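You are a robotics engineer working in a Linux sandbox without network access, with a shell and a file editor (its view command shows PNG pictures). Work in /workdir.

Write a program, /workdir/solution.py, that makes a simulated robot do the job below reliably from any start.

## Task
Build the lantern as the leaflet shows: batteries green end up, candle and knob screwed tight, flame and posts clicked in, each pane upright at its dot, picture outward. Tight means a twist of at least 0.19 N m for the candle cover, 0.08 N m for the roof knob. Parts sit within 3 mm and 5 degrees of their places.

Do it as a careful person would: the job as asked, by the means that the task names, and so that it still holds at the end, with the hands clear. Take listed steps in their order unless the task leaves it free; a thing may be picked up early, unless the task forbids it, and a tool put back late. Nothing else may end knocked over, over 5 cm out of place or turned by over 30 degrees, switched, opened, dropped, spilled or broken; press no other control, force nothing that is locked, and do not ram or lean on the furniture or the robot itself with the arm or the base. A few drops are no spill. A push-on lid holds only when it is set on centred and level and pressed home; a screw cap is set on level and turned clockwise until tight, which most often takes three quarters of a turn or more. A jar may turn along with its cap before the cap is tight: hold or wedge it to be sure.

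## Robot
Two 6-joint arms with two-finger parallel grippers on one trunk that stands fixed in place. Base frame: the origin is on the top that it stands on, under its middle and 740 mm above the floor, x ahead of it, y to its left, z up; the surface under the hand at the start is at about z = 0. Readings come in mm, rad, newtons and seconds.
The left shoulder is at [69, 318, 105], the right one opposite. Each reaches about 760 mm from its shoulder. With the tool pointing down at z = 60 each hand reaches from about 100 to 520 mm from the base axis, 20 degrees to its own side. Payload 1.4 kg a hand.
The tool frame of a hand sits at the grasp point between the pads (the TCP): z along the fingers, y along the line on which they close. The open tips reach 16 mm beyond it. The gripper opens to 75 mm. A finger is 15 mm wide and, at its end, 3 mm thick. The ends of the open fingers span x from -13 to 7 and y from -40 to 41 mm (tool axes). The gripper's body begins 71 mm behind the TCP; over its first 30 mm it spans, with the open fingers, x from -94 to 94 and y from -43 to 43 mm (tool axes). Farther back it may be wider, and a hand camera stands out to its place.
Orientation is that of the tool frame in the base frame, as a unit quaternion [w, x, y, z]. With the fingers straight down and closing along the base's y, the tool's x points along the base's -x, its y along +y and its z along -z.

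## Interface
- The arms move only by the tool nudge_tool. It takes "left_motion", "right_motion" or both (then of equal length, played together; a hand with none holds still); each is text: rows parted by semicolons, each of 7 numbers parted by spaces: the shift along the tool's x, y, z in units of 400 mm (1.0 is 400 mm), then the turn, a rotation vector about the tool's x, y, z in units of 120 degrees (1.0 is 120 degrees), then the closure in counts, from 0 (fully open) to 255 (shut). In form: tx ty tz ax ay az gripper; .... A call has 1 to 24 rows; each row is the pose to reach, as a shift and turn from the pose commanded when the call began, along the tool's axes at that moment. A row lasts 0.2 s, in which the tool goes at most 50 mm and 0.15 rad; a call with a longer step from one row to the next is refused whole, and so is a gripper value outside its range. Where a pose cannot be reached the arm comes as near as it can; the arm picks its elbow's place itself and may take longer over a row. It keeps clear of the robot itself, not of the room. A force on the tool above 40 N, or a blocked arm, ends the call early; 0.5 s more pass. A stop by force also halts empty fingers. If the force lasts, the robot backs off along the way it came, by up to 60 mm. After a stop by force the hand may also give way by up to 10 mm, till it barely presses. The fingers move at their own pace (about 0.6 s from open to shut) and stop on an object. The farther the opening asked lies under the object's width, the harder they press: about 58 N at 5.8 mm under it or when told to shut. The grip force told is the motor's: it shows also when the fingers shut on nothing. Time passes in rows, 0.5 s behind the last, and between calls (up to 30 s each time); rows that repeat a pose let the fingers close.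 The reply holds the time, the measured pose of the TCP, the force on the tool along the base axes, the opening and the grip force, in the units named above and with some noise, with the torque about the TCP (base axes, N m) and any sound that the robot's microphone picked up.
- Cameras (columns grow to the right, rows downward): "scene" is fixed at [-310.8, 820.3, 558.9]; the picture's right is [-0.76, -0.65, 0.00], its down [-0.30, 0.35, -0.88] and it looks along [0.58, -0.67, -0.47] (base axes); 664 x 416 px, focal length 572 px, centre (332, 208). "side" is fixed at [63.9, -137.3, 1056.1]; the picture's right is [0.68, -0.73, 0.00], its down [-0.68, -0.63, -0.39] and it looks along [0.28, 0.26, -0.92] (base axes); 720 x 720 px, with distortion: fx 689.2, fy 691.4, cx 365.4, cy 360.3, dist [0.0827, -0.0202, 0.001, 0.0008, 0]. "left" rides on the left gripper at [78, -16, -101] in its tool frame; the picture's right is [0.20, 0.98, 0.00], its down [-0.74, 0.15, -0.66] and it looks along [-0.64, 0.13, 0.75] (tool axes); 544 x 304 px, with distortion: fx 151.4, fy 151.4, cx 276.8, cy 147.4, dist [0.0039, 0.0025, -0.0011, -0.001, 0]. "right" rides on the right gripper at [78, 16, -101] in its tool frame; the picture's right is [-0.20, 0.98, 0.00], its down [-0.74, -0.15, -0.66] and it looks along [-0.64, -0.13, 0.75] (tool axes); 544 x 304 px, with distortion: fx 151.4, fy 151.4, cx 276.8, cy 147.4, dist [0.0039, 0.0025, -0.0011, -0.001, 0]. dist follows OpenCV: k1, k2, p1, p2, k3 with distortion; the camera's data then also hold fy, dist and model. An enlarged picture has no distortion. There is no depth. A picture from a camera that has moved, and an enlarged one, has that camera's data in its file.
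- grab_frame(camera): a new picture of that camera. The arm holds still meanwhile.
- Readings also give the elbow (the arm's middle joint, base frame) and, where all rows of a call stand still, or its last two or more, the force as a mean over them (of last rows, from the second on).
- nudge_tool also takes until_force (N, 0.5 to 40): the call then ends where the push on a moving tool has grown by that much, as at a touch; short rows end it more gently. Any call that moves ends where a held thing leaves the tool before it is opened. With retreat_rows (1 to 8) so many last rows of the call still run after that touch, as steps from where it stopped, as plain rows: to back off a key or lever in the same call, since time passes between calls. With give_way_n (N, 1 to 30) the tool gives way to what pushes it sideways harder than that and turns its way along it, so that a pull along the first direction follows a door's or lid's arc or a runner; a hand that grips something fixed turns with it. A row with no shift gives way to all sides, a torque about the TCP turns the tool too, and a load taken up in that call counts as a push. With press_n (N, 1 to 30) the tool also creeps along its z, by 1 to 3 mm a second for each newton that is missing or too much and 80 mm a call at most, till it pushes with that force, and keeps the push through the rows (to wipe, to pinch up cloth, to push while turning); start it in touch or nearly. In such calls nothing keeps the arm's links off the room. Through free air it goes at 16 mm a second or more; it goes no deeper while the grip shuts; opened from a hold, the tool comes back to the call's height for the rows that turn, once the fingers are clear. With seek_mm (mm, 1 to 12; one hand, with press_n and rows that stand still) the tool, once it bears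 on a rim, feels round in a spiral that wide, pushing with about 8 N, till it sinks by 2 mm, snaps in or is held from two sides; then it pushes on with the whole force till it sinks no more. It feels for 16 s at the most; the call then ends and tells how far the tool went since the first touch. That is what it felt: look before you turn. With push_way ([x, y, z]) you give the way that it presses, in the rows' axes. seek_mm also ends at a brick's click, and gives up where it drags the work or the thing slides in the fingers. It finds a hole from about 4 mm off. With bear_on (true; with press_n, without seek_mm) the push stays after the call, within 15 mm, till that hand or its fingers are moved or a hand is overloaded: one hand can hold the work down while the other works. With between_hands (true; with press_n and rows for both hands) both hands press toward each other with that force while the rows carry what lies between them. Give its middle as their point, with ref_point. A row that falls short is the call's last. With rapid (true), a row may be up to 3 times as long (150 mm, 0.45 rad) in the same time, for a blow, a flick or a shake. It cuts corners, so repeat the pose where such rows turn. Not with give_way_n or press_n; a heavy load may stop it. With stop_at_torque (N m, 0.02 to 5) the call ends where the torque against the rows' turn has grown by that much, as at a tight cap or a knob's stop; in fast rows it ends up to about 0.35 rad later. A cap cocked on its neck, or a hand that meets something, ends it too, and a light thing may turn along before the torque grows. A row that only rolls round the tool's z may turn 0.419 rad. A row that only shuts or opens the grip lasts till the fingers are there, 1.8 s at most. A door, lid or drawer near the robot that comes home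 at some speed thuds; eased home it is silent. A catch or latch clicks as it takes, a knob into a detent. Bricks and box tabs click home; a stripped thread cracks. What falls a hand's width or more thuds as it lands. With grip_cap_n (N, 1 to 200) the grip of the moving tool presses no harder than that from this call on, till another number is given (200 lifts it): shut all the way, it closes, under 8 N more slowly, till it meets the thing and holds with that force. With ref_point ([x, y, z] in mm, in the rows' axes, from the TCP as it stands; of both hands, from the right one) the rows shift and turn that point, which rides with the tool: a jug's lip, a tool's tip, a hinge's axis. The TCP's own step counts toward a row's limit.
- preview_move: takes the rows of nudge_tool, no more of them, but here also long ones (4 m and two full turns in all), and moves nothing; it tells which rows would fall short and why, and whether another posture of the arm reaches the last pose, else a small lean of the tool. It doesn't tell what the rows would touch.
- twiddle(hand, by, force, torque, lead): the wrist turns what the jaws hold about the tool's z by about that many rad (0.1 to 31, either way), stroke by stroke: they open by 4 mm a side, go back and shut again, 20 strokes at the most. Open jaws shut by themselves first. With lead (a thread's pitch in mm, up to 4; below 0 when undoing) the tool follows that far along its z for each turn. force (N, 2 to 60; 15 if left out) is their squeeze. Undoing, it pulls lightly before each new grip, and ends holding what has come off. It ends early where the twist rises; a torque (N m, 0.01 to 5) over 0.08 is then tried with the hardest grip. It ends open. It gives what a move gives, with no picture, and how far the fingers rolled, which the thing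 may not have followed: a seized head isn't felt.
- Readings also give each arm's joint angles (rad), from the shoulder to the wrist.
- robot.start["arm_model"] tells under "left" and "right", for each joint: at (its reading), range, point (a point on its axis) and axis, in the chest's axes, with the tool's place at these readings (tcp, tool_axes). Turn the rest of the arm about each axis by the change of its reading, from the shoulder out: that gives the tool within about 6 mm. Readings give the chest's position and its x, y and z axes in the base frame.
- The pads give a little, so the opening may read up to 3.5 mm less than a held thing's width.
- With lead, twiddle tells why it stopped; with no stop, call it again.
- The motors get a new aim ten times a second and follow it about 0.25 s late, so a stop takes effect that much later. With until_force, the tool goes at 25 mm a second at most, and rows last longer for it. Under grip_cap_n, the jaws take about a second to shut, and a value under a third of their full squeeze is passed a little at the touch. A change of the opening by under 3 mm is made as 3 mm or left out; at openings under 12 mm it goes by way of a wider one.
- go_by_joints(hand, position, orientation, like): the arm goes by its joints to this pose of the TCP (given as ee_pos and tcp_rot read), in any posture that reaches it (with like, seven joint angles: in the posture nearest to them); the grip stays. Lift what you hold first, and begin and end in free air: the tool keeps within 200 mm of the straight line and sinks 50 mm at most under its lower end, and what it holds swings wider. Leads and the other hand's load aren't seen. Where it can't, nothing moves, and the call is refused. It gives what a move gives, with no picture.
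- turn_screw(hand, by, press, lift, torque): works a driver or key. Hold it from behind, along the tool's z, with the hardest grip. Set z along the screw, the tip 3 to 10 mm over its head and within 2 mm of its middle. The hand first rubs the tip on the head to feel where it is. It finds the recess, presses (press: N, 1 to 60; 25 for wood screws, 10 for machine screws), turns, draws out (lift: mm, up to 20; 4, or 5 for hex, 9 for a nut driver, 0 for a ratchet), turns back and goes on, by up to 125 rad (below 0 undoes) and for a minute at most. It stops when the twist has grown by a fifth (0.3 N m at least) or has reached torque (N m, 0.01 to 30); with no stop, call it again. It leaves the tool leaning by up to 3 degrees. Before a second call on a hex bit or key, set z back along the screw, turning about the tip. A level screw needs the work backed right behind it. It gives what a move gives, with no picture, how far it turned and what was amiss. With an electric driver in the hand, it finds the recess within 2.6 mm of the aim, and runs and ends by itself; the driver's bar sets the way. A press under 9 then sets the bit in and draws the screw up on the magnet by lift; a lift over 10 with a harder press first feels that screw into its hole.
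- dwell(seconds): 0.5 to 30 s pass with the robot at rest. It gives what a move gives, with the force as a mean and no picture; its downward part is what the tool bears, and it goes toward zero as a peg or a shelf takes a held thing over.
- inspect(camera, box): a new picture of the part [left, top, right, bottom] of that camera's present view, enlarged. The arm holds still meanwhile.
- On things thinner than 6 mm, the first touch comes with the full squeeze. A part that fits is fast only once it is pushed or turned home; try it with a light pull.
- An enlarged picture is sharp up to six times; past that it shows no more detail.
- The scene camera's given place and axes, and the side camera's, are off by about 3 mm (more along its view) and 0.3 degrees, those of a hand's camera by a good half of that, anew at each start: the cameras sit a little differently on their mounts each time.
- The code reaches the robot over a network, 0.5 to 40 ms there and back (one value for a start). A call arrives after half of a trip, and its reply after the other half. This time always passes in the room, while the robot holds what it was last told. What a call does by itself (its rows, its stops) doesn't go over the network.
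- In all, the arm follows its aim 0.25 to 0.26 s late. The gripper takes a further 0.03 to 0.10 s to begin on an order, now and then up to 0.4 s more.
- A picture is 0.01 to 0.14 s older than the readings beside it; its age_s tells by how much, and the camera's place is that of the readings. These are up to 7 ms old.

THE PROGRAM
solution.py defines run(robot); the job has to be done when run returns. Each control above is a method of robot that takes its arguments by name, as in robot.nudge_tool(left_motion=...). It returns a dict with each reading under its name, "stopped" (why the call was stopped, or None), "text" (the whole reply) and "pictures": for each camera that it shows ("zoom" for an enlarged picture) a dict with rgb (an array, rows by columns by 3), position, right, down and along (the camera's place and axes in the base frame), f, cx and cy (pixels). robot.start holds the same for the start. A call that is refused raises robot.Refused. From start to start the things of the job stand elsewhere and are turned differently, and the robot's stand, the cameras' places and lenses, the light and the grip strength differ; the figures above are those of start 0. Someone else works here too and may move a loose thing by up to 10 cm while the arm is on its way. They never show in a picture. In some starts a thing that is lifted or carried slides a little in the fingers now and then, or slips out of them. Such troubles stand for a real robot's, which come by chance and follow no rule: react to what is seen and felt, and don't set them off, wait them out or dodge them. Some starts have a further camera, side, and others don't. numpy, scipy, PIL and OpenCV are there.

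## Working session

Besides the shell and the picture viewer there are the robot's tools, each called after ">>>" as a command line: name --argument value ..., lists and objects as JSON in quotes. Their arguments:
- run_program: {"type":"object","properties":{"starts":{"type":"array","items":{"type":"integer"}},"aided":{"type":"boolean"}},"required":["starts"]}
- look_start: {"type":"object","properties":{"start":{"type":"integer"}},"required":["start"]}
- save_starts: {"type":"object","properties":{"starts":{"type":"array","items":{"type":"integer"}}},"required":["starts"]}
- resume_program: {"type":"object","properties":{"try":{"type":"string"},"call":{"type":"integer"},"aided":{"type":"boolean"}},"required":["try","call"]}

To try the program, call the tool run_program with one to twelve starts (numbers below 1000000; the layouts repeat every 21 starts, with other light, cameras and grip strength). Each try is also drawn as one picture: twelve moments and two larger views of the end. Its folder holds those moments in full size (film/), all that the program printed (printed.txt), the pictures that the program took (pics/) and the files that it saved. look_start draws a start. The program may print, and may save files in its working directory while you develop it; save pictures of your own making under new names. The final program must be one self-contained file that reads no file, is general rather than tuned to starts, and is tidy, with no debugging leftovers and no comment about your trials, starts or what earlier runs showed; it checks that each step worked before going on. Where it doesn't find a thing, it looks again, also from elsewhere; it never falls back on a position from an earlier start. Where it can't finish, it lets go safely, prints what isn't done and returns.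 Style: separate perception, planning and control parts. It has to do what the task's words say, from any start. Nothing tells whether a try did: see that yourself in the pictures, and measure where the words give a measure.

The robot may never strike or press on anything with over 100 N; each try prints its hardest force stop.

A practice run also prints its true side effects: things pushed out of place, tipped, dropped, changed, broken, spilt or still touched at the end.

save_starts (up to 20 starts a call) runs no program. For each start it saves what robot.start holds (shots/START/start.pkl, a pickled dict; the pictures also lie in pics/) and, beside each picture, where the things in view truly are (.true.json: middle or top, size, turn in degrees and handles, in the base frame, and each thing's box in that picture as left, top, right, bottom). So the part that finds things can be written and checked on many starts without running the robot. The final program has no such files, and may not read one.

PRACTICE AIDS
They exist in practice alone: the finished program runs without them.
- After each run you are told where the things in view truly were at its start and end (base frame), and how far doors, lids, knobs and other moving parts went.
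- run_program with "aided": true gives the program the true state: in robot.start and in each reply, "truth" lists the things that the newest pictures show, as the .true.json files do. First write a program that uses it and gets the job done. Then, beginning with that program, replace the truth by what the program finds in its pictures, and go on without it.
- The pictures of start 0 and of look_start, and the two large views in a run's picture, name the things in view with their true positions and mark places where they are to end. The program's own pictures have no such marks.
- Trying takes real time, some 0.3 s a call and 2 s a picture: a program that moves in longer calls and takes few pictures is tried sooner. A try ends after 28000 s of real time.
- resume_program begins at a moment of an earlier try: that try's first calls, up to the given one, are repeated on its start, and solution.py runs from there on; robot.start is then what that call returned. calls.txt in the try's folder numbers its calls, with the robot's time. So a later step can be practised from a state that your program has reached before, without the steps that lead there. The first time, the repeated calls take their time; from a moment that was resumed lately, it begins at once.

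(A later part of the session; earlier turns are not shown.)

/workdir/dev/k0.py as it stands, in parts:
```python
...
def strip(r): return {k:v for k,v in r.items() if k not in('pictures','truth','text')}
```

```bash
cd /workdir && sed -n 1,60p src/b_shape.py; cat dev/around.py dev/big.py; cat dev/whole.py; cat dev/harness.py
```

```text
# ============================================================================
# Models: shapes
# ============================================================================

# Log brightness, log red/green and log blue/green against the table top, and their spreads.
MATERIALS = {
    "any": ((0.0, 0.0, 0.0), (99.0, 99.0, 99.0)),
    "brown": ((-0.50, 0.29, -0.26), (0.70, 0.14, 0.17)),
    "hollow": ((-1.50, 0.20, -0.15), (0.70, 0.25, 0.25)),
    "black": ((-0.90, -0.01, 0.02), (0.70, 0.10, 0.12)),
    "paper": ((0.62, -0.02, 0.02), (0.35, 0.09, 0.09)),
    "wax": ((0.15, 0.05, -0.13), (0.65, 0.08, 0.10)),
    "wax top": ((0.57, 0.02, -0.12), (0.45, 0.09, 0.09)),
    "finger": ((-1.00, 0.00, 0.00), (0.65, 0.10, 0.12)),
    "wood": ((0.05, 0.14, -0.27), (0.70, 0.08, 0.11)),
    "slate": ((-0.60, -0.065, -0.06), (0.55, 0.07, 0.07)),
    "lime": ((-0.15, -0.50, -0.70), (0.70, 0.22, 0.28)),
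    "green": ((-0.35, -0.65, -0.48), (0.70, 0.36, 0.24)),
    "blue": ((-0.20, -0.30, 0.62), (0.70, 0.30, 0.30)),
    "pink": ((0.20, 0.48, 0.22), (0.70, 0.22, 0.16)),
    "yellow": ((-0.10, 0.19, -1.15), (0.70, 0.15, 0.50)),
    "orange": ((-0.05, 0.40, -1.02), (0.70, 0.18, 0.42)),
    "red": ((-0.45, 1.05, 0.10), (0.70, 0.42, 0.25)),
    "brass": ((-0.35, 0.25, -0.80), (0.85, 0.18, 0.40)),
}
MATERIAL_INDEX = {name: k for k, name in enumerate(MATERIALS)}
MATERIAL_MEAN = np.array([m for m, _ in MATERIALS.values()], np.float32)
MATERIAL_SPREAD = np.array([s for _, s in MATERIALS.values()], np.float32)


class Solid:
    """A convex body, as its corners and its bounding planes."""

    def __init__(self, corners):
        hull = ConvexHull(corners)
        self.corners = np.asarray(corners, float)[hull.vertices]
        self.seams = np.asarray(corners, float)[np.vstack([hull.simplices[:, [k, k - 1]] for k in range(3)])]
        self.planes = np.unique(hull.equations.round(6), axis=0)
        self.centre = (self.corners.min(0) + self.corners.max(0)) / 2
        self.radius = np.linalg.norm(self.corners - self.centre, axis=1).max()

    def hides(self, eye, points, skin):
        """Which points lie behind this body, grown by skin, as seen from the eye."""
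        start = self.planes[:, :3] @ eye + self.planes[:, 3] - skin
        slope = (points - eye) @ self.planes[:, :3].T
        with np.errstate(divide="ignore", invalid="ignore"):
            reach = -start / slope
        enter = np.where(slope < 0, reach, 0.0).max(1)
        leave = np.where(slope >= 0, reach, 1.0).min(1)
        return np.maximum(enter, 0.0) < np.minimum(leave, 1.0)

    def distance(self, points):
        """A lower bound of the points' distance from the body; negative inside."""
        return (points @ self.planes[:, :3].T + self.planes[:, 3]).max(-1)


def box_corners(x, y, z):
    return np.array(list(itertools.product(x, y, z)), float)

import sys,glob,os,cv2,numpy as np
A=[]
for a in sys.argv[1:]:
    r,lo,hi=a.split(':');z=[f for _,f in sorted((int(os.path.basename(f).split('_')[0]),f) for f in glob.glob(f'/workdir/runs/{r}/pics/*_zoom.png'))]
    c=[int(l.split()[0]) for l in open(f'/workdir/runs/{r}/calls.txt') if 'inspect' in l];print(r,len(z),len(c))
    for n,f in zip(c,z):
        if int(lo)<=n<=int(hi):
            i=cv2.resize(cv2.imread(f)[::-1,::-1].copy(),(400,224),interpolation=cv2.INTER_AREA);cv2.putText(i,f'{r[-3:]} c{n}',(4,18),0,0.6,(0,255,255),2);A.append(i)
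A+=[A[0]*0]*(-len(A)%4);cv2.imwrite('/workdir/view/m.png',np.vstack([np.hstack(A[k:k+4]) for k in range(0,len(A),4)]));print(len(A))
import sys,glob,os,cv2,numpy as np
def files(r):
    z=[f for _,f in sorted((int(os.path.basename(f).split('_')[0]),f) for f in glob.glob(f'/workdir/runs/{r}/pics/*_zoom.png'))]
    c=[int(l.split()[0]) for l in open(f'/workdir/runs/{r}/calls.txt') if 'inspect' in l]
    return dict(zip(c,z))
if __name__=='__main__':
    r=sys.argv[1];F=files(r);A=[]
    for n in sys.argv[2:]:
        i=cv2.resize(cv2.imread(F[int(n)])[::-1,::-1].copy(),(544,304));cv2.putText(i,n,(4,18),0,0.6,(0,255,255),2);A.append(i);print(n,F[int(n)])
    A+=[A[0]*0]*(-len(A)%3);cv2.imwrite('/workdir/view/m.png',np.vstack([np.hstack(A[k:k+3]) for k in range(0,len(A),3)]))
import sys,traceback,time;sys.path.insert(0,'/workdir/dev')
import lib,harness
from harness import log
_complete=lib.Job.complete
def complete(self,seat):
    _complete(self,seat);log(f'=== t{harness.Wrap.sim:.0f} c{harness.Wrap.calls} real{time.time()-harness.T0:.0f} cpu{time.process_time():.0f} {self.doing}')
lib.Job.complete=complete
_mend=lib.Job.mend
def mend(self,trouble,seat):
    log(''.join(traceback.format_tb(trouble.__traceback__)).count('\n')*'' + ' < '.join(f'{f.name}:{f.lineno}' for f in traceback.extract_tb(trouble.__traceback__)[::-1]))
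    try: harness.checkpoint((self.belief,seat),'trouble')
    except Exception as e: log('no checkpoint',e)
    _mend(self,trouble,seat)
lib.Job.mend=mend
def run(robot):
    robot=harness.Wrap(robot)
    try: lib.run(robot)
    except Exception:
        log(traceback.format_exc());raise
    log(f'=== END t{harness.Wrap.sim:.0f} c{harness.Wrap.calls} real{time.time()-harness.T0:.0f} cpu{time.process_time():.0f}')
"""dev: logging wrappers, checkpoints"""
import os,pickle,time,sys,copy
import numpy as np,cv2
import lib
from draw import draw
np.set_printoptions(precision=2,suppress=True,linewidth=220)
LOG=open('log.txt','a');T0=time.time()
def log(*a):
    print(*a,file=LOG);LOG.flush()
class Wrap:
    calls=0;sim=0
    def __init__(s,r,n=0): s.r=r;s.start=r.start;s.Refused=r.Refused;Wrap.calls=n;s.truth=None
    def __getattr__(s,name):
        f=getattr(s.r,name)
        def g(**k):
            Wrap.calls+=1
            out=f(**k)
            if out.get('truth'): s.truth=out['truth']
            if 'time_s' in out: Wrap.sim=out['time_s']
            if name not in('inspect','grab_frame'):
                h=k.get('hand') or ('left' if 'left_motion' in k else 'right');rows=k.get(h+'_motion','').count(';')+1
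                txt=' | '.join(l for l in out['text'].split('\n') if l.strip() and not l.startswith(('stops so far','left_','right_','time_s','chest','left joints','right joints')))
                log(f"  c{Wrap.calls} t{Wrap.sim:.1f} {name} {h} rows{rows}",{a:b for a,b in k.items() if a not in('left_motion','right_motion','hand','position','orientation')} or '','pos',out[h+'_ee_pos'],'F',out[h+'_force'],'M',out[h+'_ft_torque'],'w',out[h+'_width'],out[h+'_grip_force'],'STOP '+out['stopped'] if out['stopped'] else '',txt[:400])
            return out
        return g
lib.trace=lambda *a:log('    ',*[np.array(x) if isinstance(x,tuple) else x for x in a])
KEEP=[];SAVE={'views':False,'pics':True}
_fit=lib.Eyes.fit;_study=lib.Eyes.study;N=[0];FITS=[]
def fit(self,view,things):
    f,K=_fit(self,view,things);FITS.append((f,list(things)));return f,K
def study(self,view,things,*a,**k):
    FITS.clear();out=_study(self,view,things,*a,**k)
    if FITS:
        N[0]+=1;f,th=FITS[-1];name=f'{Wrap.calls:04d}_{N[0]:03d}'
        log(f'  v{name} {view.camera} f{view.focal[0]:.0f}',' '.join(f'{t.kind.name}:{s:.2f}' for t,s in out.items()),'n',FITS[0][0].counts,'chi %.1f'%(f.x@f.x))
        if SAVE['pics']:
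            os.makedirs('dbg',exist_ok=True);ims=[draw(g,1.3)[0] for g in([FITS[0][0]])];cv2.imwrite(f'dbg/{name}.jpg',ims[0])
        if SAVE['views']:
            os.makedirs('views',exist_ok=True);f,th=FITS[0];v=copy.copy(view);v.rgb=v.rgb.astype(np.uint8)
            pickle.dump((v,[(t.kind.name,T,s,c,sc) for t,T,s,c,sc in zip(th,f.places(f.x),f.support,f.counts,f.screens(f.x))]),open(f'views/{name}.pkl','wb'))
    return out
lib.Eyes.fit=fit;lib.Eyes.study=study

# ---- checkpoints
import io
def _kinds():
    K={k.name:k for k in vars(lib).values() if isinstance(k,lib.Kind)};K.update({k.name:k for k in lib.PANES.values()})
    K.update({f'finger{s}':k for s,k in lib.FINGER_KINDS.items()});return K
class _P(pickle.Pickler):
    def persistent_id(s,o):
        if isinstance(o,lib.Kind): return next(n for n,k in s.K.items() if k is o)
        if isinstance(o,Wrap): return '#robot'
class _U(pickle.Unpickler):
    def persistent_load(s,n): return s.robot if n=='#robot' else s.K[n]
def checkpoint(state,label):
    os.makedirs('cp',exist_ok=True)
    with open(f'cp/{Wrap.calls}.pkl','wb') as f:
        p=_P(f);p.K=_kinds();p.dump(state)
    log(f'=== CP {Wrap.calls} t{Wrap.sim:.0f} real{time.time()-T0:.0f} cpu{time.process_time():.0f} {label}')
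def load(path,robot=None):
    u=_U(open(path,'rb'));u.K=_kinds();u.robot=robot;return u.load()
def resumed(robot):
    """state from dev/resume.txt ('run call') if this is a resumed try"""
    if robot.start.get('time_s',1)==0: return None
    run,call=open('/workdir/dev/resume.txt').read().split()[:2];Wrap.calls=int(call)
    log('RESUMED',run,call);return load(f'/workdir/runs/{run}/cp/{call}.pkl',robot)
_play=lib.Arms.play
def play(self,hand,aims,*a,**k):
    out=_play(self,hand,aims,*a,**k);F=lib.arm_foot(hand)
    LAG.append((hand,self.aim[hand]-self.belief.q[hand]));return out
LAG=[];lib.Arms.play=play
```

```bash
cd /workdir && python - <<'E'
import cv2,numpy as np
a=[cv2.imread(f'runs/071_start247/pics/000_{c}.png') for c in ('left','right','scene')]
a=[cv2.resize(i,(544,304)) for i in a]
cv2.imwrite('view/m.png',np.hstack(a))
E
grep -n "grey" src/*.py; cat runs/071_start247/pics/000_left.json
```

```text
src/e_fit.py:9:    def __init__(self, camera, picture, grey=None):
src/e_fit.py:19:        self.grey = np.log(np.median(self.rgb.reshape(-1, 3), axis=0) + 8) if grey is None else grey
src/e_fit.py:53:        L = np.log(np.maximum(rgb, 0) + 8) - self.grey.astype(np.float32)
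src/g_eyes.py:22:        return View(camera, reply["pictures"]["zoom"], self.lenses[camera].grey)
src/g_eyes.py:38:        return View(camera, dict(tiles[0], rgb=canvas, f=focal, fy=focal, cx=centre[0], cy=centre[1]), lens.grey).trimmed(0.022)
src/h_find.py:283:    def take_grey(self, view):
src/h_find.py:290:            view.grey = lens.grey = np.log(np.median(lens.table, axis=0) + 8)
src/h_find.py:295:            self.take_grey(view)
{"position": [108.9, 608.9, 221.9], "right": [-0.2095, 0.9777, 0.0115], "down": [0.7376, 0.1503, 0.6583], "along": [0.6419, 0.1464, -0.7527], "f": 151.4, "cx": 276.8, "cy": 147.4, "fy": 151.4, "dist": [0.0039, 0.0025, -0.0011, -0.001, 0], "model": "radial", "age_s": 0.036}
```

View /workdir/view/m.png

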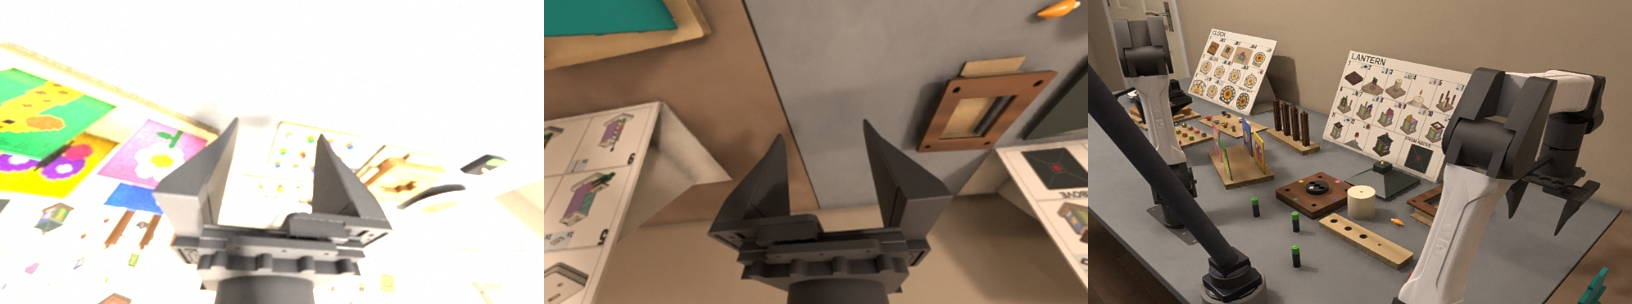

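```bash
cd /workdir && cat src/h_find.py
```

```text
# ============================================================================
# Perception: finding things
# ============================================================================

def lying(kind, tilt=math.pi / 2):
    """A kind on its side, with its middle over the origin."""
    T = turn_y(tilt) @ shift(0, 0, -kind.middle[2])
    return shift(0, 0, -apply(T, kind.points)[:, 2].min()) @ T


def on_table(kind, attitude):
    """A turned kind, raised or lowered so that it just touches the table."""
    return shift(0, 0, 0.3 - apply(attitude, kind.points)[:, 2].min()) @ attitude


def propped(kind, *leans):
    """A flat kind that leans on something: with an edge on the table or, at a slight lean, with a corner."""
    return [on_table(kind, turn_y(lean) @ turn_z(roll)) for lean in leans for roll in (0, math.pi / 4)[:1 + (lean < 0.5)]]


def on_axis(*heights):
    return np.outer(heights, UP)


def keep_out(edge, way, top, front):
    """The room for other people's things, from an edge along y on; beside an arm's foot it begins at this front."""
    far = box_corners((130, 720), (way * max(way * edge, 450), way * 1500), (0, top))
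    return Solid(np.vstack([far, box_corners((front, 720), (edge,), (0, top))]))


class Quarry:
    """How to look for a kind: how many there are, the material that some of its points show, the pitch
    of the search, how it may rest at first and after a fall, and the parts (kind, pose) that it holds."""

    def __init__(self, count, material, keys, pitch, rests=(shift(),), falls=(), load=(), lean=0.002, rise=0.15):
        self.count, self.material, self.keys, self.pitch = count, MATERIAL_INDEX[material], keys, pitch
        self.rests, self.falls, self.load, self.lean, self.rise = list(rests), list(falls), list(load), lean, rise


PANE_SLOTS = {"green": (60, -40), "blue": (-60, 40), "pink": (-60, -40), "yellow": (60, 40)}
QUARRIES = {
    BASE: Quarry(1, "brown", ring(55, BASE_TOP, count=8), 6),
    ROOF: Quarry(1, "slate", ring(38, 28, count=6), 6, falls=propped(ROOF, 0.2, 0.4, 0.65)),
    FRAME: Quarry(1, "brown", ring(55, 8, count=8), 6, [shift(z=18)], [shift()] + propped(FRAME, 0.17, 0.35, 0.55, 0.8, 1.05, 1.3)),
    COVER: Quarry(1, "wax", on_axis(31, 50), 5, falls=[lying(COVER)]),
    PANE_RACK: Quarry(1, "wood", ring(45, 14, count=8), 9, load=[(PANES[c], shift(x, y, 5)) for c, (x, y) in PANE_SLOTS.items()]),
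    POST_RACK: Quarry(1, "wood", ring(22, 19, count=6), 5, load=[(POST, shift(x, 0, 19)) for x in (-78, -26, 26, 78)]),
    BATTERY: Quarry(3, "lime", on_axis(44), 2.5, falls=[lying(BATTERY), shift(z=5)]),
    FLAME: Quarry(1, "orange", on_axis(17), 2.5, [lying(FLAME), shift(z=8)], lean=0.03, rise=3),
    KNOB: Quarry(1, "red", on_axis(18), 3, [shift(z=6), lying(KNOB)], [lying(KNOB, 2.15)], rise=8),
    BAR: Quarry(0, "wood", ring(15, 17, count=4), 7),
    POST: Quarry(0, "brown", on_axis(25, 50, 75, 100), 3.5, [shift(z=19)], [lying(POST), shift(z=12)], lean=0.04),
}
LANDMARKS = (BASE, ROOF, FRAME, COVER, PANE_RACK, POST_RACK)
FLAT, HEAD_DOWN = (FRAME, ROOF), 1.9
LEDGES = (BASE, COVER, BAR, PANE_RACK, POST_RACK)
TABLE_RANGE = ((20, 550), (-660, 660))
TABLE_SPOTS = box_corners(range(60, 540, 30), range(-630, 631, 30), (10,))
LEAFLET_SPOTS = box_corners(range(470, 690, 6), range(-450, 450, 6), (0,))
LEAFLET_REST = turn_z(-math.pi / 2) @ turn_x(-0.425)


class Finder:
    """Searches undistorted pictures for things, enters them in the belief and keeps count of their sightings."""

    def __init__(self, belief, eyes):
        self.belief, self.eyes = belief, eyes
        self.paper, self.covered = np.zeros(len(LEAFLET_SPOTS)), np.zeros(len(TABLE_SPOTS))
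        self.settled = False

    # ---- what is known

    def loose(self, kind=None):
        """The things that stand on the table by themselves, the surest first."""
        things = [t for t in self.belief.things if t.parent is None and t.kind in QUARRIES and kind in (None, t.kind) and not t.lost]
        return sorted(things, key=lambda t: -self.merit(t))

    def merit(self, thing):
        return sum(np.clip(quality - 0.42, -0.15, 0.5) * min(count / 30, 1) for _, quality, count in thing.sightings)

    def sure(self, thing):
        """Whether a thing has shown well from different sides."""
        eyes = np.array([eye for eye, quality, _ in thing.sightings if quality > 0.56]).reshape(-1, 3)
        rays = unit(eyes - apply(self.belief.frame(thing), thing.kind.middle))
        return len(rays) > 1 and (rays @ rays.T).min() < 0.96 and self.merit(thing) > 0.55

    def missing(self):
        return [kind for kind, quarry in QUARRIES.items() if sum(self.sure(t) for t in self.loose(kind)) < quarry.count]

    def overlaps(self, thing, share=0.3):
        """Whether a better known thing takes up the same room."""
        points = apply(self.belief.frame(thing), 0.7 * thing.kind.points + 0.3 * thing.kind.middle)
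        for other in self.belief.things:
            root, alike = root_of(other), other.kind is thing.kind
            if root is thing or root.lost or root.parent is not None:
                continue
            if self.merit(root) >= self.merit(thing) if alike else root.kind in LANDMARKS and self.sure(root):
                local = apply(inverse(self.belief.frame(other)), points)
                depth = np.min([solid.distance(local) for solid in other.kind.shape.solids], axis=0)
                if (depth < (9 if alike else -1)).mean() > share:
                    return True
        return False

    # ---- sighting known things

    def fit(self, colours, things):
        """Fits things, with all that they carry. Gives the fit, its gain, and for each thing its quality and its count of edges."""
        parts = [t for t in self.belief.things if root_of(t) in things]
        fit, K = self.eyes.fit(colours.view, parts)
        counts = np.array([[count * (root_of(t) is thing) for t, count in zip(parts, fit.counts)] for thing in things])
        plausible = fit.x @ fit.x < 24 + 5 * len(parts)
        return fit, K, plausible * (counts @ fit.quality) / np.maximum(counts.sum(1), 14), counts.sum(1)

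    def note(self, colours, thing, quality, count):
        thing.sightings.append((self.eyes.eye(colours.view.camera)[:3, 3], quality, count))
        trace("sight", thing.kind.name, round(quality, 2), count, self.belief.frame(thing)[:3, 3])
        if quality >= 0.5:
            for part in self.belief.family(thing):
                colours.sighted.append(part)
                if quality > 0.6 and root_of(part).kind is not BASE or len(self.belief.family(thing)) == 1:
                    self.orient(colours, part)

    def sight(self, colours, thing, least):
        """Fits one thing to a picture and notes how well it showed. Tells whether that was this well."""
        fit, K, (quality,), (count,) = self.fit(colours, [thing])
        if count < 14 * len(fit.counts) or quality < least and not thing.sightings:
            return False
        if quality >= least:
            beyond_doubt = thing.kind in LANDMARKS and quality > 0.72 and count > 60 and fit.x @ fit.x < 12 + 4 * len(fit.counts)
            self.eyes.accept(fit, K, None if beyond_doubt else self.belief.family(thing))
        self.note(colours, thing, quality, count)
        return quality >= least

    def in_view(self, colours, thing):
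        parts = self.belief.family(thing)
        points = np.vstack([apply(self.belief.frame(t), t.kind.points[::3]) for t in parts])
        local = apply(inverse(self.eyes.eye(colours.view.camera)), points)
        return (colours.view.inside(colours.view.project(local)) & self.eyes.sees(colours.view.camera, points, parts)).mean() > 0.25

    def take_bearings(self, colours):
        """Corrects the camera's pose by the known landmarks that agree with each other; gives these."""
        things = [t for t in self.loose() if t.kind in LANDMARKS and self.merit(t) > 0.2 and self.in_view(colours, t)]
        while things:
            fit, K, quality, counts = self.fit(colours, things)
            trace("bearings", "", [t.kind.name for t in things], quality * 100, counts, round(float(fit.x @ fit.x), 1))
            if quality.min() > 0.52 and np.dot(quality - 0.45, counts) > 18:
                self.eyes.accept(fit, K)
                for sighting in zip(things, quality, counts):
                    self.note(colours, *sighting)
                break
            del things[quality.argmin()]
        return things

    def tones_at(self, colours, thing, points):
        """The tones at those of a thing's points that a picture shows."""
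        camera, points = colours.view.camera, apply(self.belief.frame(thing), points)
        pixels = colours.view.project(apply(inverse(self.eyes.eye(camera)), points[self.eyes.sees(camera, points, [thing])]))
        return sample(colours.tones, pixels[colours.view.inside(pixels)])

    def orient(self, colours, thing):
        """Turns a thing where its outline cannot tell.

        The base goes by its dots, the frame by its stand, a pane by its picture and a fallen cover by its mouth.
        """
        camera, kind, T = colours.view.camera, thing.kind, self.belief.frame(thing)
        back = inverse(self.eyes.eye(camera))
        _, face, end = unit(inverse(back @ T)[:3, 3] - kind.middle)
        if kind is BASE:
            dots = apply(T, [(x * DOT_REACH, y * DOT_REACH, BASE_TOP) for x, y in SIDES.values()])
            for k, colour in enumerate(SIDES):
                thing.votes += np.roll(np.nan_to_num(colours.at(MATERIAL_INDEX[colour], apply(back, dots))), -k)
        elif kind is FRAME:
            for k in (0, 1):
                ledges = apply(T @ turn_z(k * math.pi / 2), box_corners(range(-24, 25, 12), (-70, 70), (-14,)))
                thing.votes[k] += np.nansum(colours.at(MATERIAL_INDEX["wood"], apply(back, ledges[self.eyes.sees(camera, ledges)])))
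        elif kind in PANES.values():
            hues = self.tones_at(colours, thing, box_corners(range(-30, 31, 5), (math.copysign(1.5, face),), range(24, 90, 5)))[:, 1:]
            if abs(face) > 0.3 and len(hues) > 150:
                variety = np.mean(np.linalg.norm(hues - np.median(hues, axis=0), axis=1) > 0.3)
                trace("face", kind.name, round(face, 2), round(variety, 2))
                thing.votes[0 if (variety > 0.2) == (face < 0) else 2] += abs(face)
        elif kind is COVER and tilt_of(T) > 0.7:
            shades = self.tones_at(colours, thing, np.vstack([ring(r, kind.high[2] * (end > 0)) for r in (8, 15, 22)]))[:, 0]
            if abs(end) > 0.3 and len(shades) > 30:
                trace("mouth", kind.name, round(end, 2), round(shades.std(), 2))
                thing.votes[0 if (shades.std() > 0.08) == (end < 0) else 2] += abs(end)
        k = int(thing.votes.argmax())
        self.belief.turn(thing, about(kind.middle, turn_x(k * math.pi / 2)) if kind is COVER else turn_z(k * math.pi / 2))
        thing.votes = np.roll(thing.votes, -k)

    # ---- searching

    def explained(self, colours, kind, keys):
        """Which sets of key points show something of the same colour that has been sighted in this picture."""
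        back = inverse(self.eyes.eye(colours.view.camera))
        bodies = [(back @ self.belief.frame(t), t.kind.shape.solids, 2.0) for t in colours.sighted
                  if t in self.belief.things and QUARRIES[kind].material in t.kind.shape.samples[:, 18:]]
        return hidden(3 * apply(back, keys.reshape(-1, 3)), bodies).reshape(keys.shape[:2]).mean(1) > 0.6

    def candidates(self, colours, kind, load, grounds):
        """The likeliest poses of a kind with its load, the best first. A ground is an outline (x and y ranges) and a way to rest there."""
        quarry, eye = QUARRIES[kind], self.eyes.eye(colours.view.camera)
        found = []
        for outline, rest in grounds:
            spots = box_corners(*(np.arange(low, high, quarry.pitch) for low, high in outline), (0,))
            level, keys = abs(rest[2, 2]) > 0.999, apply(rest, quarry.keys)
            count = 1 if level else int(2 * np.abs(keys[:, 0]).max() / quarry.pitch) + 1
            ways = np.array([apply(turn_z(k * 2 * math.pi / count), keys) for k in range(count)])
            like = np.array([colours.at(quarry.material, apply(inverse(eye), spots[:, None] + way)) for way in ways])
            like = np.nan_to_num(like, nan=0.1).mean(2)
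            likely = np.argsort(-like.max(0))[:min(3000, (like.max(0) > 0.12).sum())]
            likely = likely[~self.explained(colours, kind, spots[likely, None] + ways[like.argmax(0)[likely]])]
            if len(likely):
                folds = 1 if not level or any(k in PANES.values() for k, _ in load) else 4 if kind is BASE else kind.folds or np.inf
                parts = [(k, rest @ T) for k, T in [(kind, shift())] + load]
                scores, yaws = hunches(colours, eye, parts, spots[likely], quarry.pitch, 2 * math.pi / folds)
                found += [(score, standing(*spot, yaw) @ rest) for score, spot, yaw in zip(scores, spots[likely], yaws) if score > 0.3]
        best = []
        for score, T in sorted(found, key=lambda pair: -pair[0]):
            if all(norm(T[:3, 3] - other[:3, 3]) > max(4 * quarry.pitch, 0.4 * kind.radius) for other in best):
                best.append(T)
                trace("hunch", kind.name, round(score, 2), T[:3, 3])
                if len(best) > quarry.count + 1:
                    break
        return best

    def try_at(self, colours, thing, T):
        """Puts a thing where a camera seems to show it, as unsure as that camera's pose is. Tells whether it fits there."""
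        belief, quarry, middle = self.belief, QUARRIES[thing.kind], apply(T, thing.kind.middle)
        camera = belief.cameras[colours.view.camera]
        if self.explained(colours, thing.kind, apply(T, quarry.keys)[None])[0]:
            return False
        rise, lean = (5, 0.08) if self.settled and thing.kind in FLAT or tilt_of(T) > HEAD_DOWN else (quarry.rise, quarry.lean)
        belief.put(thing, T, spreads(300, rise, lean, 1), axes=shift(*middle))
        ray = along(middle - belief.frame(camera)[:3, 3], middle)
        belief.pin(thing, camera, ray, vec(0.7 * quarry.pitch, 0.7 * quarry.pitch, *[np.inf] * 4))
        reach = np.linalg.norm((apply(T, thing.kind.points) - middle)[:, :2], axis=1).max()
        belief.pin(thing, camera, shift(*middle), vec(*[np.inf] * 5, min(quarry.pitch / reach, 0.25)))
        return not self.overlaps(thing) and self.sight(colours, thing, 0.58)

    def discover(self, colours, kind):
        """Enters the things of a kind that a picture shows."""
        belief, quarry = self.belief, QUARRIES[kind]
        for T in self.candidates(colours, kind, quarry.load, [(TABLE_RANGE, rest) for rest in quarry.rests]):
            thing = belief.add(kind, T, spreads())
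            for part, local in quarry.load:
                lean = vec(0.6, 0.6, 0.3, 0.02, 0.02, 0.02) if part is POST else vec(0.6, 0.6, 0.3, 0.05, 0.003, 0.008)
                belief.add(part, T @ local, lean, thing, T @ local).votes[0] = 0.7
            if not self.try_at(colours, thing, T):
                belief.drop(thing)

    def tops(self, thing):
        """Where a lost thing may rest: on the table, a slim one also on a ledge, a flat one on the posts. Gives heights and outlines."""
        yield 0.0, [(low - 80, high + 80) for low, high in TABLE_RANGE]
        for other in self.belief.things:
            if other.kind in LEDGES and root_of(other).parent is None and not root_of(other).lost:
                corners = apply(self.belief.frame(other), other.kind.shape.solids[0].corners)
                outline = list(zip(corners.min(0), corners.max(0)))[:2]
                if thing.kind.radius < 15:
                    yield corners[:, 2].max() + 1, outline
                elif thing.kind in FLAT and other.kind is BASE:
                    yield POST_TOP + 3, outline

    def relocate(self, colours, thing, reach):
        """Searches a picture for a lost thing, this far round its last place."""
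        belief, quarry, last = self.belief, QUARRIES[thing.kind], self.belief.frame(thing)
        load, grounds = [(t.kind, inverse(last) @ belief.frame(t)) for t in belief.family(thing)[1:]], []
        for height, extent in self.tops(thing):
            outline = [(max(c - reach, low), min(c + reach, high)) for c, (low, high) in zip(last[:2, 3], extent)]
            if all(low < high for low, high in outline):
                grounds += [(outline, shift(z=height) @ rest) for rest in quarry.rests + quarry.falls]
        for T in self.candidates(colours, thing.kind, load, grounds):
            for k in range(4 if thing.kind is BASE else 1):
                before = belief.snapshot()
                thing.sightings, thing.votes = [], np.zeros(4)
                if self.try_at(colours, thing, T @ turn_z(k * math.pi / 2)):
                    thing.lost = False
                    return
                belief.restore(before)

    def take_grey(self, view):
        """Learns the colour that the table top has for a camera."""
        points = box_corners(range(60, 540, 10), range(-400, 500, 10), (0,))
        pixels = view.project(apply(inverse(self.eyes.eye(view.camera)), points[self.eyes.sees(view.camera, points)]))
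        lens = self.eyes.lenses[view.camera]
        lens.table = np.vstack([lens.table, sample(view.rgb, pixels[view.inside(pixels)])])
        if len(lens.table) > 30:
            view.grey = lens.grey = np.log(np.median(lens.table, axis=0) + 8)

    def scan(self, view, reach=0.0):
        """Takes in one picture: sights what is known, gives up what does not show, and searches for what is wanted."""
        if not self.settled:
            self.take_grey(view)
        colours, eye = Colours(view), self.eyes.eye(view.camera)
        done = self.take_bearings(colours)
        for group in (LANDMARKS, [kind for kind in QUARRIES if kind not in LANDMARKS]):
            for thing in self.loose():
                if thing.kind in group and thing not in done and self.in_view(colours, thing):
                    unreal = not self.sight(colours, thing, 0.5) and self.merit(thing) < 0.08
                    if self.settled:
                        thing.lost = unreal and thing.kind is not BAR
                    elif unreal or self.overlaps(thing):
                        self.belief.drop(thing)
            for kind in group:
                if not self.settled and (kind in self.missing() or kind is BAR):
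                    self.discover(colours, kind)
        for thing in self.belief.things:
            if thing.lost and reach:
                self.relocate(colours, thing, reach)
        if not self.settled:
            self.paper += hunches(colours, eye, [(LEAFLET, LEAFLET_REST)], LEAFLET_SPOTS, 14, 0)[0]
        sharpness = np.minimum(450 / np.linalg.norm(TABLE_SPOTS - eye[:3, 3], axis=1), 1) ** 2
        self.covered += self.eyes.sees(view.camera, TABLE_SPOTS) * sharpness

    def rest(self, thing):
        """Takes in what a thing that has been found rests on."""
        belief, kind, T = self.belief, thing.kind, self.belief.frame(thing)
        middle, toppled = apply(T, kind.middle), tilt_of(T) > 0.7
        if kind is FRAME and not self.settled:
            belief.add(STAND, flattened(T), spreads(1, 0.1, 0.002, 0.01))
        elif kind in FLAT:
            lean = 0.002 if tilt_of(T) < 0.06 else 0.03
            if self.settled and apply(T, kind.points)[:, 2].min() < 4:
                belief.put(thing, on_table(kind, T if lean > 0.01 else flattened(T)), spreads(2.5, 70 * lean, lean, 0.02))
        elif toppled and not self.on_bar(thing):
            attitude = min(QUARRIES[kind].rests + QUARRIES[kind].falls, key=lambda A: abs(tilt_of(A) - tilt_of(T)))
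            place = standing(*middle[:2], 0, math.atan2(T[1, 2], T[0, 2])) @ lying(kind, max(tilt_of(attitude), math.pi / 2))
            belief.put(thing, place, spreads(2, 0.4, 0.04, 0.06), axes=shift(*middle))
        elif kind is KNOB and not toppled and T[2, 3] < BASE_TOP - 2:
            belief.put(thing, standing(*T[:2, 3], BAR.high[2] * self.on_bar(thing)), spreads(2.5, 0.6, 0.004, 0.01))

    def on_bar(self, thing):
        """Tells by its place and its height whether a thing rests on a bar; if not, bars are moved off its place."""
        belief, T = self.belief, self.belief.frame(thing)
        middle, low = apply(T, thing.kind.middle), apply(T, thing.kind.points)[:, 2].min()
        offsets = {bar: apply(inverse(belief.frame(bar)), middle)[:2] for bar in self.loose(BAR)}
        over = any((np.abs(offset) < BAR.high[:2]).all() for offset in offsets.values())
        doubt = belief.doubt(thing, None, middle)[2] + 1.5
        if (3 if over else -3) + (low ** 2 - (low - BAR.high[2]) ** 2) / (2 * doubt ** 2) > 0:
            return True
        for bar, offset in offsets.items():
            depth = BAR.high[:2] + thing.kind.radius + 1 - np.abs(offset)
            if depth.min() > 0:
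                bar.local = bar.local @ shift(*-np.sign(offset) * depth * (depth == depth.min()))
        return False

    def settle(self):
        """Ends the survey: keeps the best of each kind, and sets up the obstacles round the kit."""
        belief = self.belief
        for kind, quarry in QUARRIES.items():
            for k, thing in enumerate(self.loose(kind)):
                if self.merit(thing) < 0.3 or self.overlaps(thing, 0.04) if kind is BAR else k >= quarry.count:
                    belief.drop(thing)
        for thing in self.loose():
            self.rest(thing)
        ys = np.concatenate([apply(belief.frame(t), t.kind.corners)[:, 1] for t in self.loose() if t.kind is not BAR])
        low, high = ys.min(), ys.max()
        among = (LEAFLET_SPOTS[:, 1] > low) & (LEAFLET_SPOTS[:, 1] < high)
        sheet = apply(shift(*LEAFLET_SPOTS[np.argmax(self.paper * among)]) @ LEAFLET_REST, LEAFLET.corners * (1.04, 1, 1.02))
        belief.fixtures = FIXTURES + [Solid(np.vstack([sheet - (10, 0, 0), sheet * (0, 1, 1) + (720, 0, 0)]))]
        for edge, way in ((low, -1), (high, 1)):
            belief.fixtures += [keep_out(edge + 45 * way, way, 45, 130), keep_out(edge + 140 * way, way, 230, 250)]
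        self.settled = True
```

```bash
cd /workdir && ls runs/*/log.txt | wc -l; df -h /workdir | tail -1; cat > /tmp/pp.py <<'E'
import glob,re,collections,numpy as np
rows=collections.defaultdict(list)
for f in sorted(glob.glob('runs/*/log.txt')):
    if int(f[5:8])<30: continue
    cur=None;seq=[]
    for l in open(f):
        m=re.match(r'\s+(plan|again) (post \d|flame|[a-z]+)',l)
        if m: cur=m.group(2)
        m=re.match(r'\s+(down|push) (\d+) \[\s*(\S+)\s+(\S+?)\s*\](.*)',l)
        if m and cur and (cur.startswith('post') or cur=='flame'):
            seq.append((m.group(1),int(m.group(2)),float(m.group(3)),float(m.group(4)),m.group(5).strip()))
        if ('DONE' in l or 'TROUBLE' in l) and seq:
            rows[cur[:4]].append((f[5:17],cur,seq,l.split()[0]));seq=[]
for k,v in rows.items():
    print(k,len(v))
    firsts=[next((s for s in seq if s[0]=='push'),None) for _,_,seq,_ in v]
    h=np.array([s[3] for s in firsts if s]);print(np.histogram(h,bins=np.arange(-2,14,1.0)))
    downs=[[s for s in seq if s[0]=='down'][-1][3] for _,_,seq,_ in v if any(s[0]=='down' for s in seq)]
    print(np.histogram(downs,bins=np.arange(-9,2,.5)))
    for r,c,seq,e in v:
        p=[s for s in seq if s[0]=='push']
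        if p and p[0][3]>(4 if k=='post' else 4.5): print(r,c,e,[(s[0][0],s[1],s[2],s[3],s[4]) for s in seq][-7:])
E
python /tmp/pp.py | cut -c1-330
```

```text
167
/dev/vda        252G   21G   62G  25% /
flam 76
(array([ 0,  0,  0,  1,  0, 14, 42, 17,  0,  0,  0,  0,  0,  0,  0]), array([-2., -1.,  0.,  1.,  2.,  3.,  4.,  5.,  6.,  7.,  8.,  9., 10.,
       11., 12., 13.]))
(array([ 0,  0,  0,  0,  0,  0,  0,  0,  0,  0,  0,  0,  0,  0,  5, 49, 19,
        0,  0,  0,  1]), array([-9. , -8.5, -8. , -7.5, -7. , -6.5, -6. , -5.5, -5. , -4.5, -4. ,
       -3.5, -3. , -2.5, -2. , -1.5, -1. , -0.5,  0. ,  0.5,  1. ,  1.5]))
033_start141 flame DONE [('d', 0, 0.21, 0.5, ''), ('d', 4, 0.4, -0.43, ''), ('d', 8, 0.41, -1.29, ''), ('p', 12, 0.23, 4.79, 'False'), ('p', 20, 0.48, 2.94, 'False'), ('p', 27, 0.51, 0.54, 'True')]
034_start130 flame DONE [('d', 0, 0.09, 0.72, ''), ('d', 4, 0.31, -0.5, ''), ('d', 8, 0.43, -1.21, ''), ('p', 12, 0.13, 5.33, 'False'), ('p', 20, 0.03, 0.22, 'True')]
034_start132 flame DONE [('d', 0, 0.22, 0.92, ''), ('d', 4, 0.24, -0.73, ''), ('d', 8, 0.24, -1.29, ''), ('p', 12, 0.15, 4.59, 'False'), ('p', 20, 0.35, 3.12, 'False'), ('p', 27, 0.32, 0.26, 'True')]
034_start136 flame DONE [('d', 0, 0.02, 0.59, ''), ('d', 4, 0.06, -0.67, ''), ('d', 8, 0.16, -1.11, ''), ('p', 12, 0.23, 5.21, 'False'), ('p', 20, 0.58, 3.85, 'False'), ('p', 27, 0.55, -0.08, 'True')]
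034_start137 flame DONE [('d', 0, 0.05, 1.05, ''), ('d', 4, 0.21, -0.53, ''), ('d', 8, 0.35, -1.28, ''), ('p', 12, 0.18, 4.58, 'False'), ('p', 20, 0.4, 3.14, 'False'), ('p', 27, 0.59, 0.17, 'True')]
034_start139 flame DONE [('d', 0, 0.28, 0.73, ''), ('d', 4, 0.33, -0.93, ''), ('p', 12, 0.2, 4.76, 'False'), ('p', 20, 0.45, 0.36, 'True')]
034_start140 flame DONE [('d', 0, 0.44, -0.29, ''), ('d', 4, 0.62, -1.13, ''), ('p', 12, 0.25, 4.86, 'False'), ('p', 20, 0.46, 0.26, 'True')]
035_start143 flame DONE [('d', 0, 0.16, 0.08, ''), ('d', 4, 0.44, -1.03, ''), ('p', 12, 0.31, 4.72, 'False'), ('p', 20, 0.5, 2.23, 'False'), ('p', 27, 0.59, 0.16, 'True')]
035_start144 flame TROUBLE [('d', 0, 0.51, -0.06, ''), ('d', 4, 0.42, -0.43, ''), ('d', 8, 0.41, -1.29, ''), ('p', 12, 0.7, 5.43, 'False'), ('p', 20, 1.72, 3.19, 'False'), ('p', 27, 2.2, 2.62, 'False'), ('p', 33, 1.97, 2.2, 'False')]
035_start152 flame DONE [('d', 0, 0.13, -0.04, ''), ('d', 4, 0.16, -0.68, ''), ('d', 8, 0.27, -1.7, ''), ('p', 12, 1.03, 4.72, 'False'), ('p', 20, 1.33, 3.06, 'False'), ('p', 27, 1.18, 0.14, 'True')]
035_start161 flame DONE [('d', 0, 0.14, -0.02, ''), ('d', 4, 0.25, -0.78, ''), ('d', 8, 0.37, -1.99, ''), ('p', 12, 0.24, 4.51, 'False'), ('p', 20, 0.23, 0.6, 'True')]
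035_start169 flame DONE [('d', 0, 0.14, -0.48, ''), ('d', 4, 0.54, -1.23, ''), ('p', 12, 0.6, 4.77, 'False'), ('p', 12, 0.91, 3.87, 'False'), ('p', 20, 0.69, 0.27, 'True')]
036_start150 flame DONE [('d', 0, 0.15, 0.09, ''), ('d', 4, 0.08, -0.87, ''), ('p', 12, 0.6, 4.54, 'False 2'), ('p', 20, 0.52, 0.61, 'True 2')]
036_start156 flame DONE [('d', 0, 0.46, 0.66, ''), ('d', 4, 0.32, -0.43, ''), ('d', 8, 0.43, -1.09, ''), ('p', 12, 0.66, 5.47, 'False 1'), ('p', 20, 0.89, 4.14, 'False 1'), ('p', 27, 0.69, 0.74, 'True 1')]
036_start157 flame DONE [('d', 0, 1.39, -0.33, ''), ('d', 0, 0.21, 0.36, ''), ('d', 4, 0.28, -0.48, ''), ('d', 8, 0.46, -1.37, ''), ('p', 12, 0.37, 4.54, 'False 2'), ('p', 20, 0.6, 0.54, 'True 2')]
036_start170 flame DONE [('d', 0, 0.14, 0.9, ''), ('d', 4, 0.04, -0.41, ''), ('d', 8, 0.08, -1.08, ''), ('p', 12, 0.06, 5.64, 'False 1'), ('p', 20, 0.27, 3.74, 'False 0'), ('p', 27, 0.23, 0.75, 'True 1')]
036_start173 flame DONE [('d', 0, 0.08, 0.42, ''), ('d', 4, 0.09, -0.43, ''), ('d', 8, 0.07, -1.43, ''), ('p', 12, 0.29, 5.09, 'False 1'), ('p', 20, 0.28, 3.58, 'False 1'), ('p', 27, 0.34, 0.24, 'True 1')]
036_start182 flame DONE [('d', 0, 0.17, -0.53, ''), ('d', 4, 0.41, -1.36, ''), ('p', 12, 0.59, 4.51, 'False 1'), ('p', 20, 0.46, 0.29, 'True 1')]
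036_start197 flame DONE [('d', 0, 0.06, -0.15, ''), ('d', 4, 0.07, -0.95, ''), ('p', 12, 0.11, 4.65, 'False 0'), ('p', 20, 0.29, 3.46, 'False 1'), ('p', 27, 0.4, 0.4, 'True 1')]
037_start151 flame DONE [('d', 0, 0.11, 0.7, ''), ('d', 4, 0.03, -0.71, ''), ('d', 8, 0.06, -1.31, ''), ('p', 12, 0.09, 4.7, 'False 1'), ('p', 20, 0.55, 0.51, 'True 2')]
037_start218 flame DONE [('d', 0, 0.64, -0.6, ''), ('d', 4, 0.39, -1.01, ''), ('p', 12, 0.02, 4.79, 'False 3'), ('p', 20, 0.4, 2.35, 'False 4'), ('p', 27, 0.28, 0.24, 'True 1')]
040_start151 flame DONE [('d', 0, 0.05, 0.44, ''), ('d', 4, 0.05, -0.52, ''), ('d', 8, 0.09, -1.13, ''), ('p', 12, 0.14, 4.85, 'False 1'), ('p', 20, 0.21, 0.63, 'True 1')]
045_start177 flame DONE [('d', 0, 0.34, 0.19, ''), ('d', 4, 0.19, -0.83, ''), ('p', 12, 0.02, 4.56, 'False 2'), ('p', 20, 0.27, 3.16, 'False 2'), ('p', 27, 0.89, -0.29, 'True 3')]
045_start179 flame DONE [('d', 0, 0.2, 0.4, ''), ('d', 4, 0.42, -0.24, ''), ('d', 8, 1.04, -1.47, ''), ('p', 12, 0.5, 5.2, 'False 1'), ('p', 20, 0.6, 3.96, 'False 1'), ('p', 27, 0.82, 0.29, 'True 1')]
045_start183 flame DONE [('d', 0, 0.23, 0.19, ''), ('d', 4, 0.07, -0.8, ''), ('p', 12, 0.16, 4.88, 'False 1'), ('p', 20, 0.36, 3.73, 'False 2'), ('p', 27, 0.54, 0.13, 'True 2')]
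045_start184 flame DONE [('d', 0, 0.39, 0.58, ''), ('d', 4, 0.16, -0.39, ''), ('d', 8, 0.15, -1.24, ''), ('p', 12, 0.15, 5.06, 'False 2'), ('p', 20, 0.5, 0.45, 'True 2')]
045_start186 flame DONE [('d', 0, 0.24, -0.04, ''), ('d', 4, 0.09, -1.04, ''), ('p', 12, 0.24, 4.6, 'False 1'), ('p', 20, 0.19, 0.51, 'True 1')]
045_start189 flame DONE [('d', 0, 0.29, 0.2, ''), ('d', 4, 0.08, -0.83, ''), ('p', 12, 0.22, 4.74, 'False 1'), ('p', 20, 0.06, 3.67, 'False 0'), ('p', 27, 0.37, 0.43, 'True 1')]
046_start192 flame DONE [('p', 12, 0.32, 5.33, 'False 2'), ('p', 20, 0.2, 1.95, 'True 2'), ('p', 27, 0.21, 1.3, 'True 2'), ('p', 12, 0.84, 0.66, 'False 1'), ('p', 20, 0.83, 0.51, 'False 1'), ('p', 27, 0.85, 0.5, 'False 1'), ('p', 33, 1.04, 0.29, 'False 1')]
046_start193 flame DONE [('d', 0, 0.11, 0.62, ''), ('d', 4, 0.06, -0.14, ''), ('d', 8, 0.1, -0.98, ''), ('p', 12, 0.04, 5.44, 'False 1'), ('p', 20, 0.31, 3.74, 'False 1'), ('p', 27, 0.33, 0.47, 'True 1')]
046_start195 flame DONE [('d', 0, 0.08, 0.59, ''), ('d', 4, 0.38, -0.68, ''), ('d', 8, 0.48, -1.48, ''), ('p', 12, 0.24, 4.53, 'False 1'), ('p', 20, 0.52, 0.34, 'True 1')]
046_start196 flame DONE [('d', 0, 0.1, 0.81, ''), ('d', 4, 0.15, -0.48, ''), ('d', 8, 0.28, -1.23, ''), ('p', 12, 0.22, 4.59, 'False 1'), ('p', 20, 0.53, 0.63, 'True 1')]
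065_start176 flame DONE [('d', 0, 0.17, 0.02, ''), ('d', 4, 0.17, -0.57, ''), ('d', 8, 0.23, -1.3, ''), ('p', 12, 0.06, 5.34, 'False 1'), ('p', 20, 0.17, 3.86, 'False 1'), ('p', 27, 0.14, 0.42, 'True 1')]
065_start197 flame DONE [('d', 0, 0.14, 0.19, ''), ('d', 4, 0.19, -0.52, ''), ('d', 8, 0.27, -1.24, ''), ('p', 12, 0.13, 5.04, 'False 1'), ('p', 20, 0.28, 3.64, 'False 2'), ('p', 27, 0.55, 0.51, 'True 3')]
065_start218 flame DONE [('d', 0, 2.3, 0.15, ''), ('d', 0, 0.12, 0.19, ''), ('d', 4, 0.32, -0.88, ''), ('p', 12, 0.2, 5.21, 'False 2'), ('p', 20, 0.27, 3.27, 'False 3'), ('p', 27, 0.49, 0.5, 'True 5')]
065_start239 flame DONE [('d', 0, 0.1, 0.39, ''), ('d', 4, 0.2, -0.83, ''), ('p', 12, 0.15, 4.6, 'False 0'), ('p', 20, 0.17, 0.41, 'True 1')]
068_start300 flame DONE [('d', 0, 0.06, 0.65, ''), ('d', 4, 0.12, -0.45, ''), ('d', 8, 0.21, -1.42, ''), ('p', 12, 0.05, 5.1, 'False 1'), ('p', 20, 0.5, 3.32, 'False 1'), ('p', 27, 0.05, -0.04, 'True 2')]
068_start303 flame DONE [('d', 0, 4.58, 0.46, ''), ('d', 0, 0.57, 1.35, ''), ('d', 4, 0.45, -0.18, ''), ('d', 8, 0.63, -0.84, ''), ('p', 12, 0.65, 5.7, 'False 1'), ('p', 20, 0.74, 4.32, 'False 1'), ('p', 27, 1.15, 1.03, 'True 2')]
068_start304 flame DONE [('d', 0, 0.53, -0.02, ''), ('d', 4, 0.63, -0.8, ''), ('p', 12, 0.71, 4.53, 'False 1'), ('p', 20, 0.47, 3.2, 'False 1'), ('p', 27, 0.63, 0.21, 'True 2')]
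068_start305 flame DONE [('d', 0, 0.03, 0.82, ''), ('d', 4, 0.16, -0.8, ''), ('d', 8, 0.12, -1.31, ''), ('p', 12, 0.12, 5.03, 'False 0'), ('p', 20, 0.29, 3.45, 'False 0'), ('p', 27, 0.41, 0.41, 'True 1')]
068_start306 flame DONE [('d', 0, 0.22, 0.73, ''), ('d', 4, 0.2, -0.77, ''), ('d', 8, 0.41, -1.14, ''), ('p', 12, 0.37, 5.11, 'False 1'), ('p', 20, 0.45, 0.61, 'True 1')]
068_start309 flame DONE [('p', 12, 0.65, 4.67, 'False 2'), ('p', 20, 1.73, 1.35, 'False 2'), ('p', 27, 1.2, -0.16, 'True 3'), ('p', 12, 0.1, 0.5, 'False 1'), ('p', 20, 0.11, 0.12, 'False 1'), ('p', 27, 0.1, 0.08, 'False 1'), ('p', 33, 0.31, 0.06, 'False 1')]
post 332
(array([  0,   5,  74, 234,  12,   4,   0,   0,   1,   0,   0,   0,   0,
         0,   0]), array([-2., -1.,  0.,  1.,  2.,  3.,  4.,  5.,  6.,  7.,  8.,  9., 10.,
       11., 12., 13.]))
(array([ 4,  3,  3, 11, 13, 10, 26, 29, 33, 48, 45, 46, 39,  0,  0,  1,  0,
        0,  0,  0,  0]), array([-9. , -8.5, -8. , -7.5, -7. , -6.5, -6. , -5.5, -5. , -4.5, -4. ,
       -3.5, -3. , -2.5, -2. , -1.5, -1. , -0.5,  0. ,  0.5,  1. ,  1.5]))
044_start162 post 1 DONE [('p', 20, 0.66, 5.09, 'True 1'), ('p', 27, 0.35, 5.01, 'True 0'), ('p', 33, 0.54, 4.15, 'True 0'), ('p', 12, 0.63, 0.13, 'False 0'), ('p', 20, 0.79, 0.29, 'False 0'), ('p', 27, 0.81, 0.28, 'False 0'), ('p', 33, 0.7, 0.28, 'False 0')]
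```

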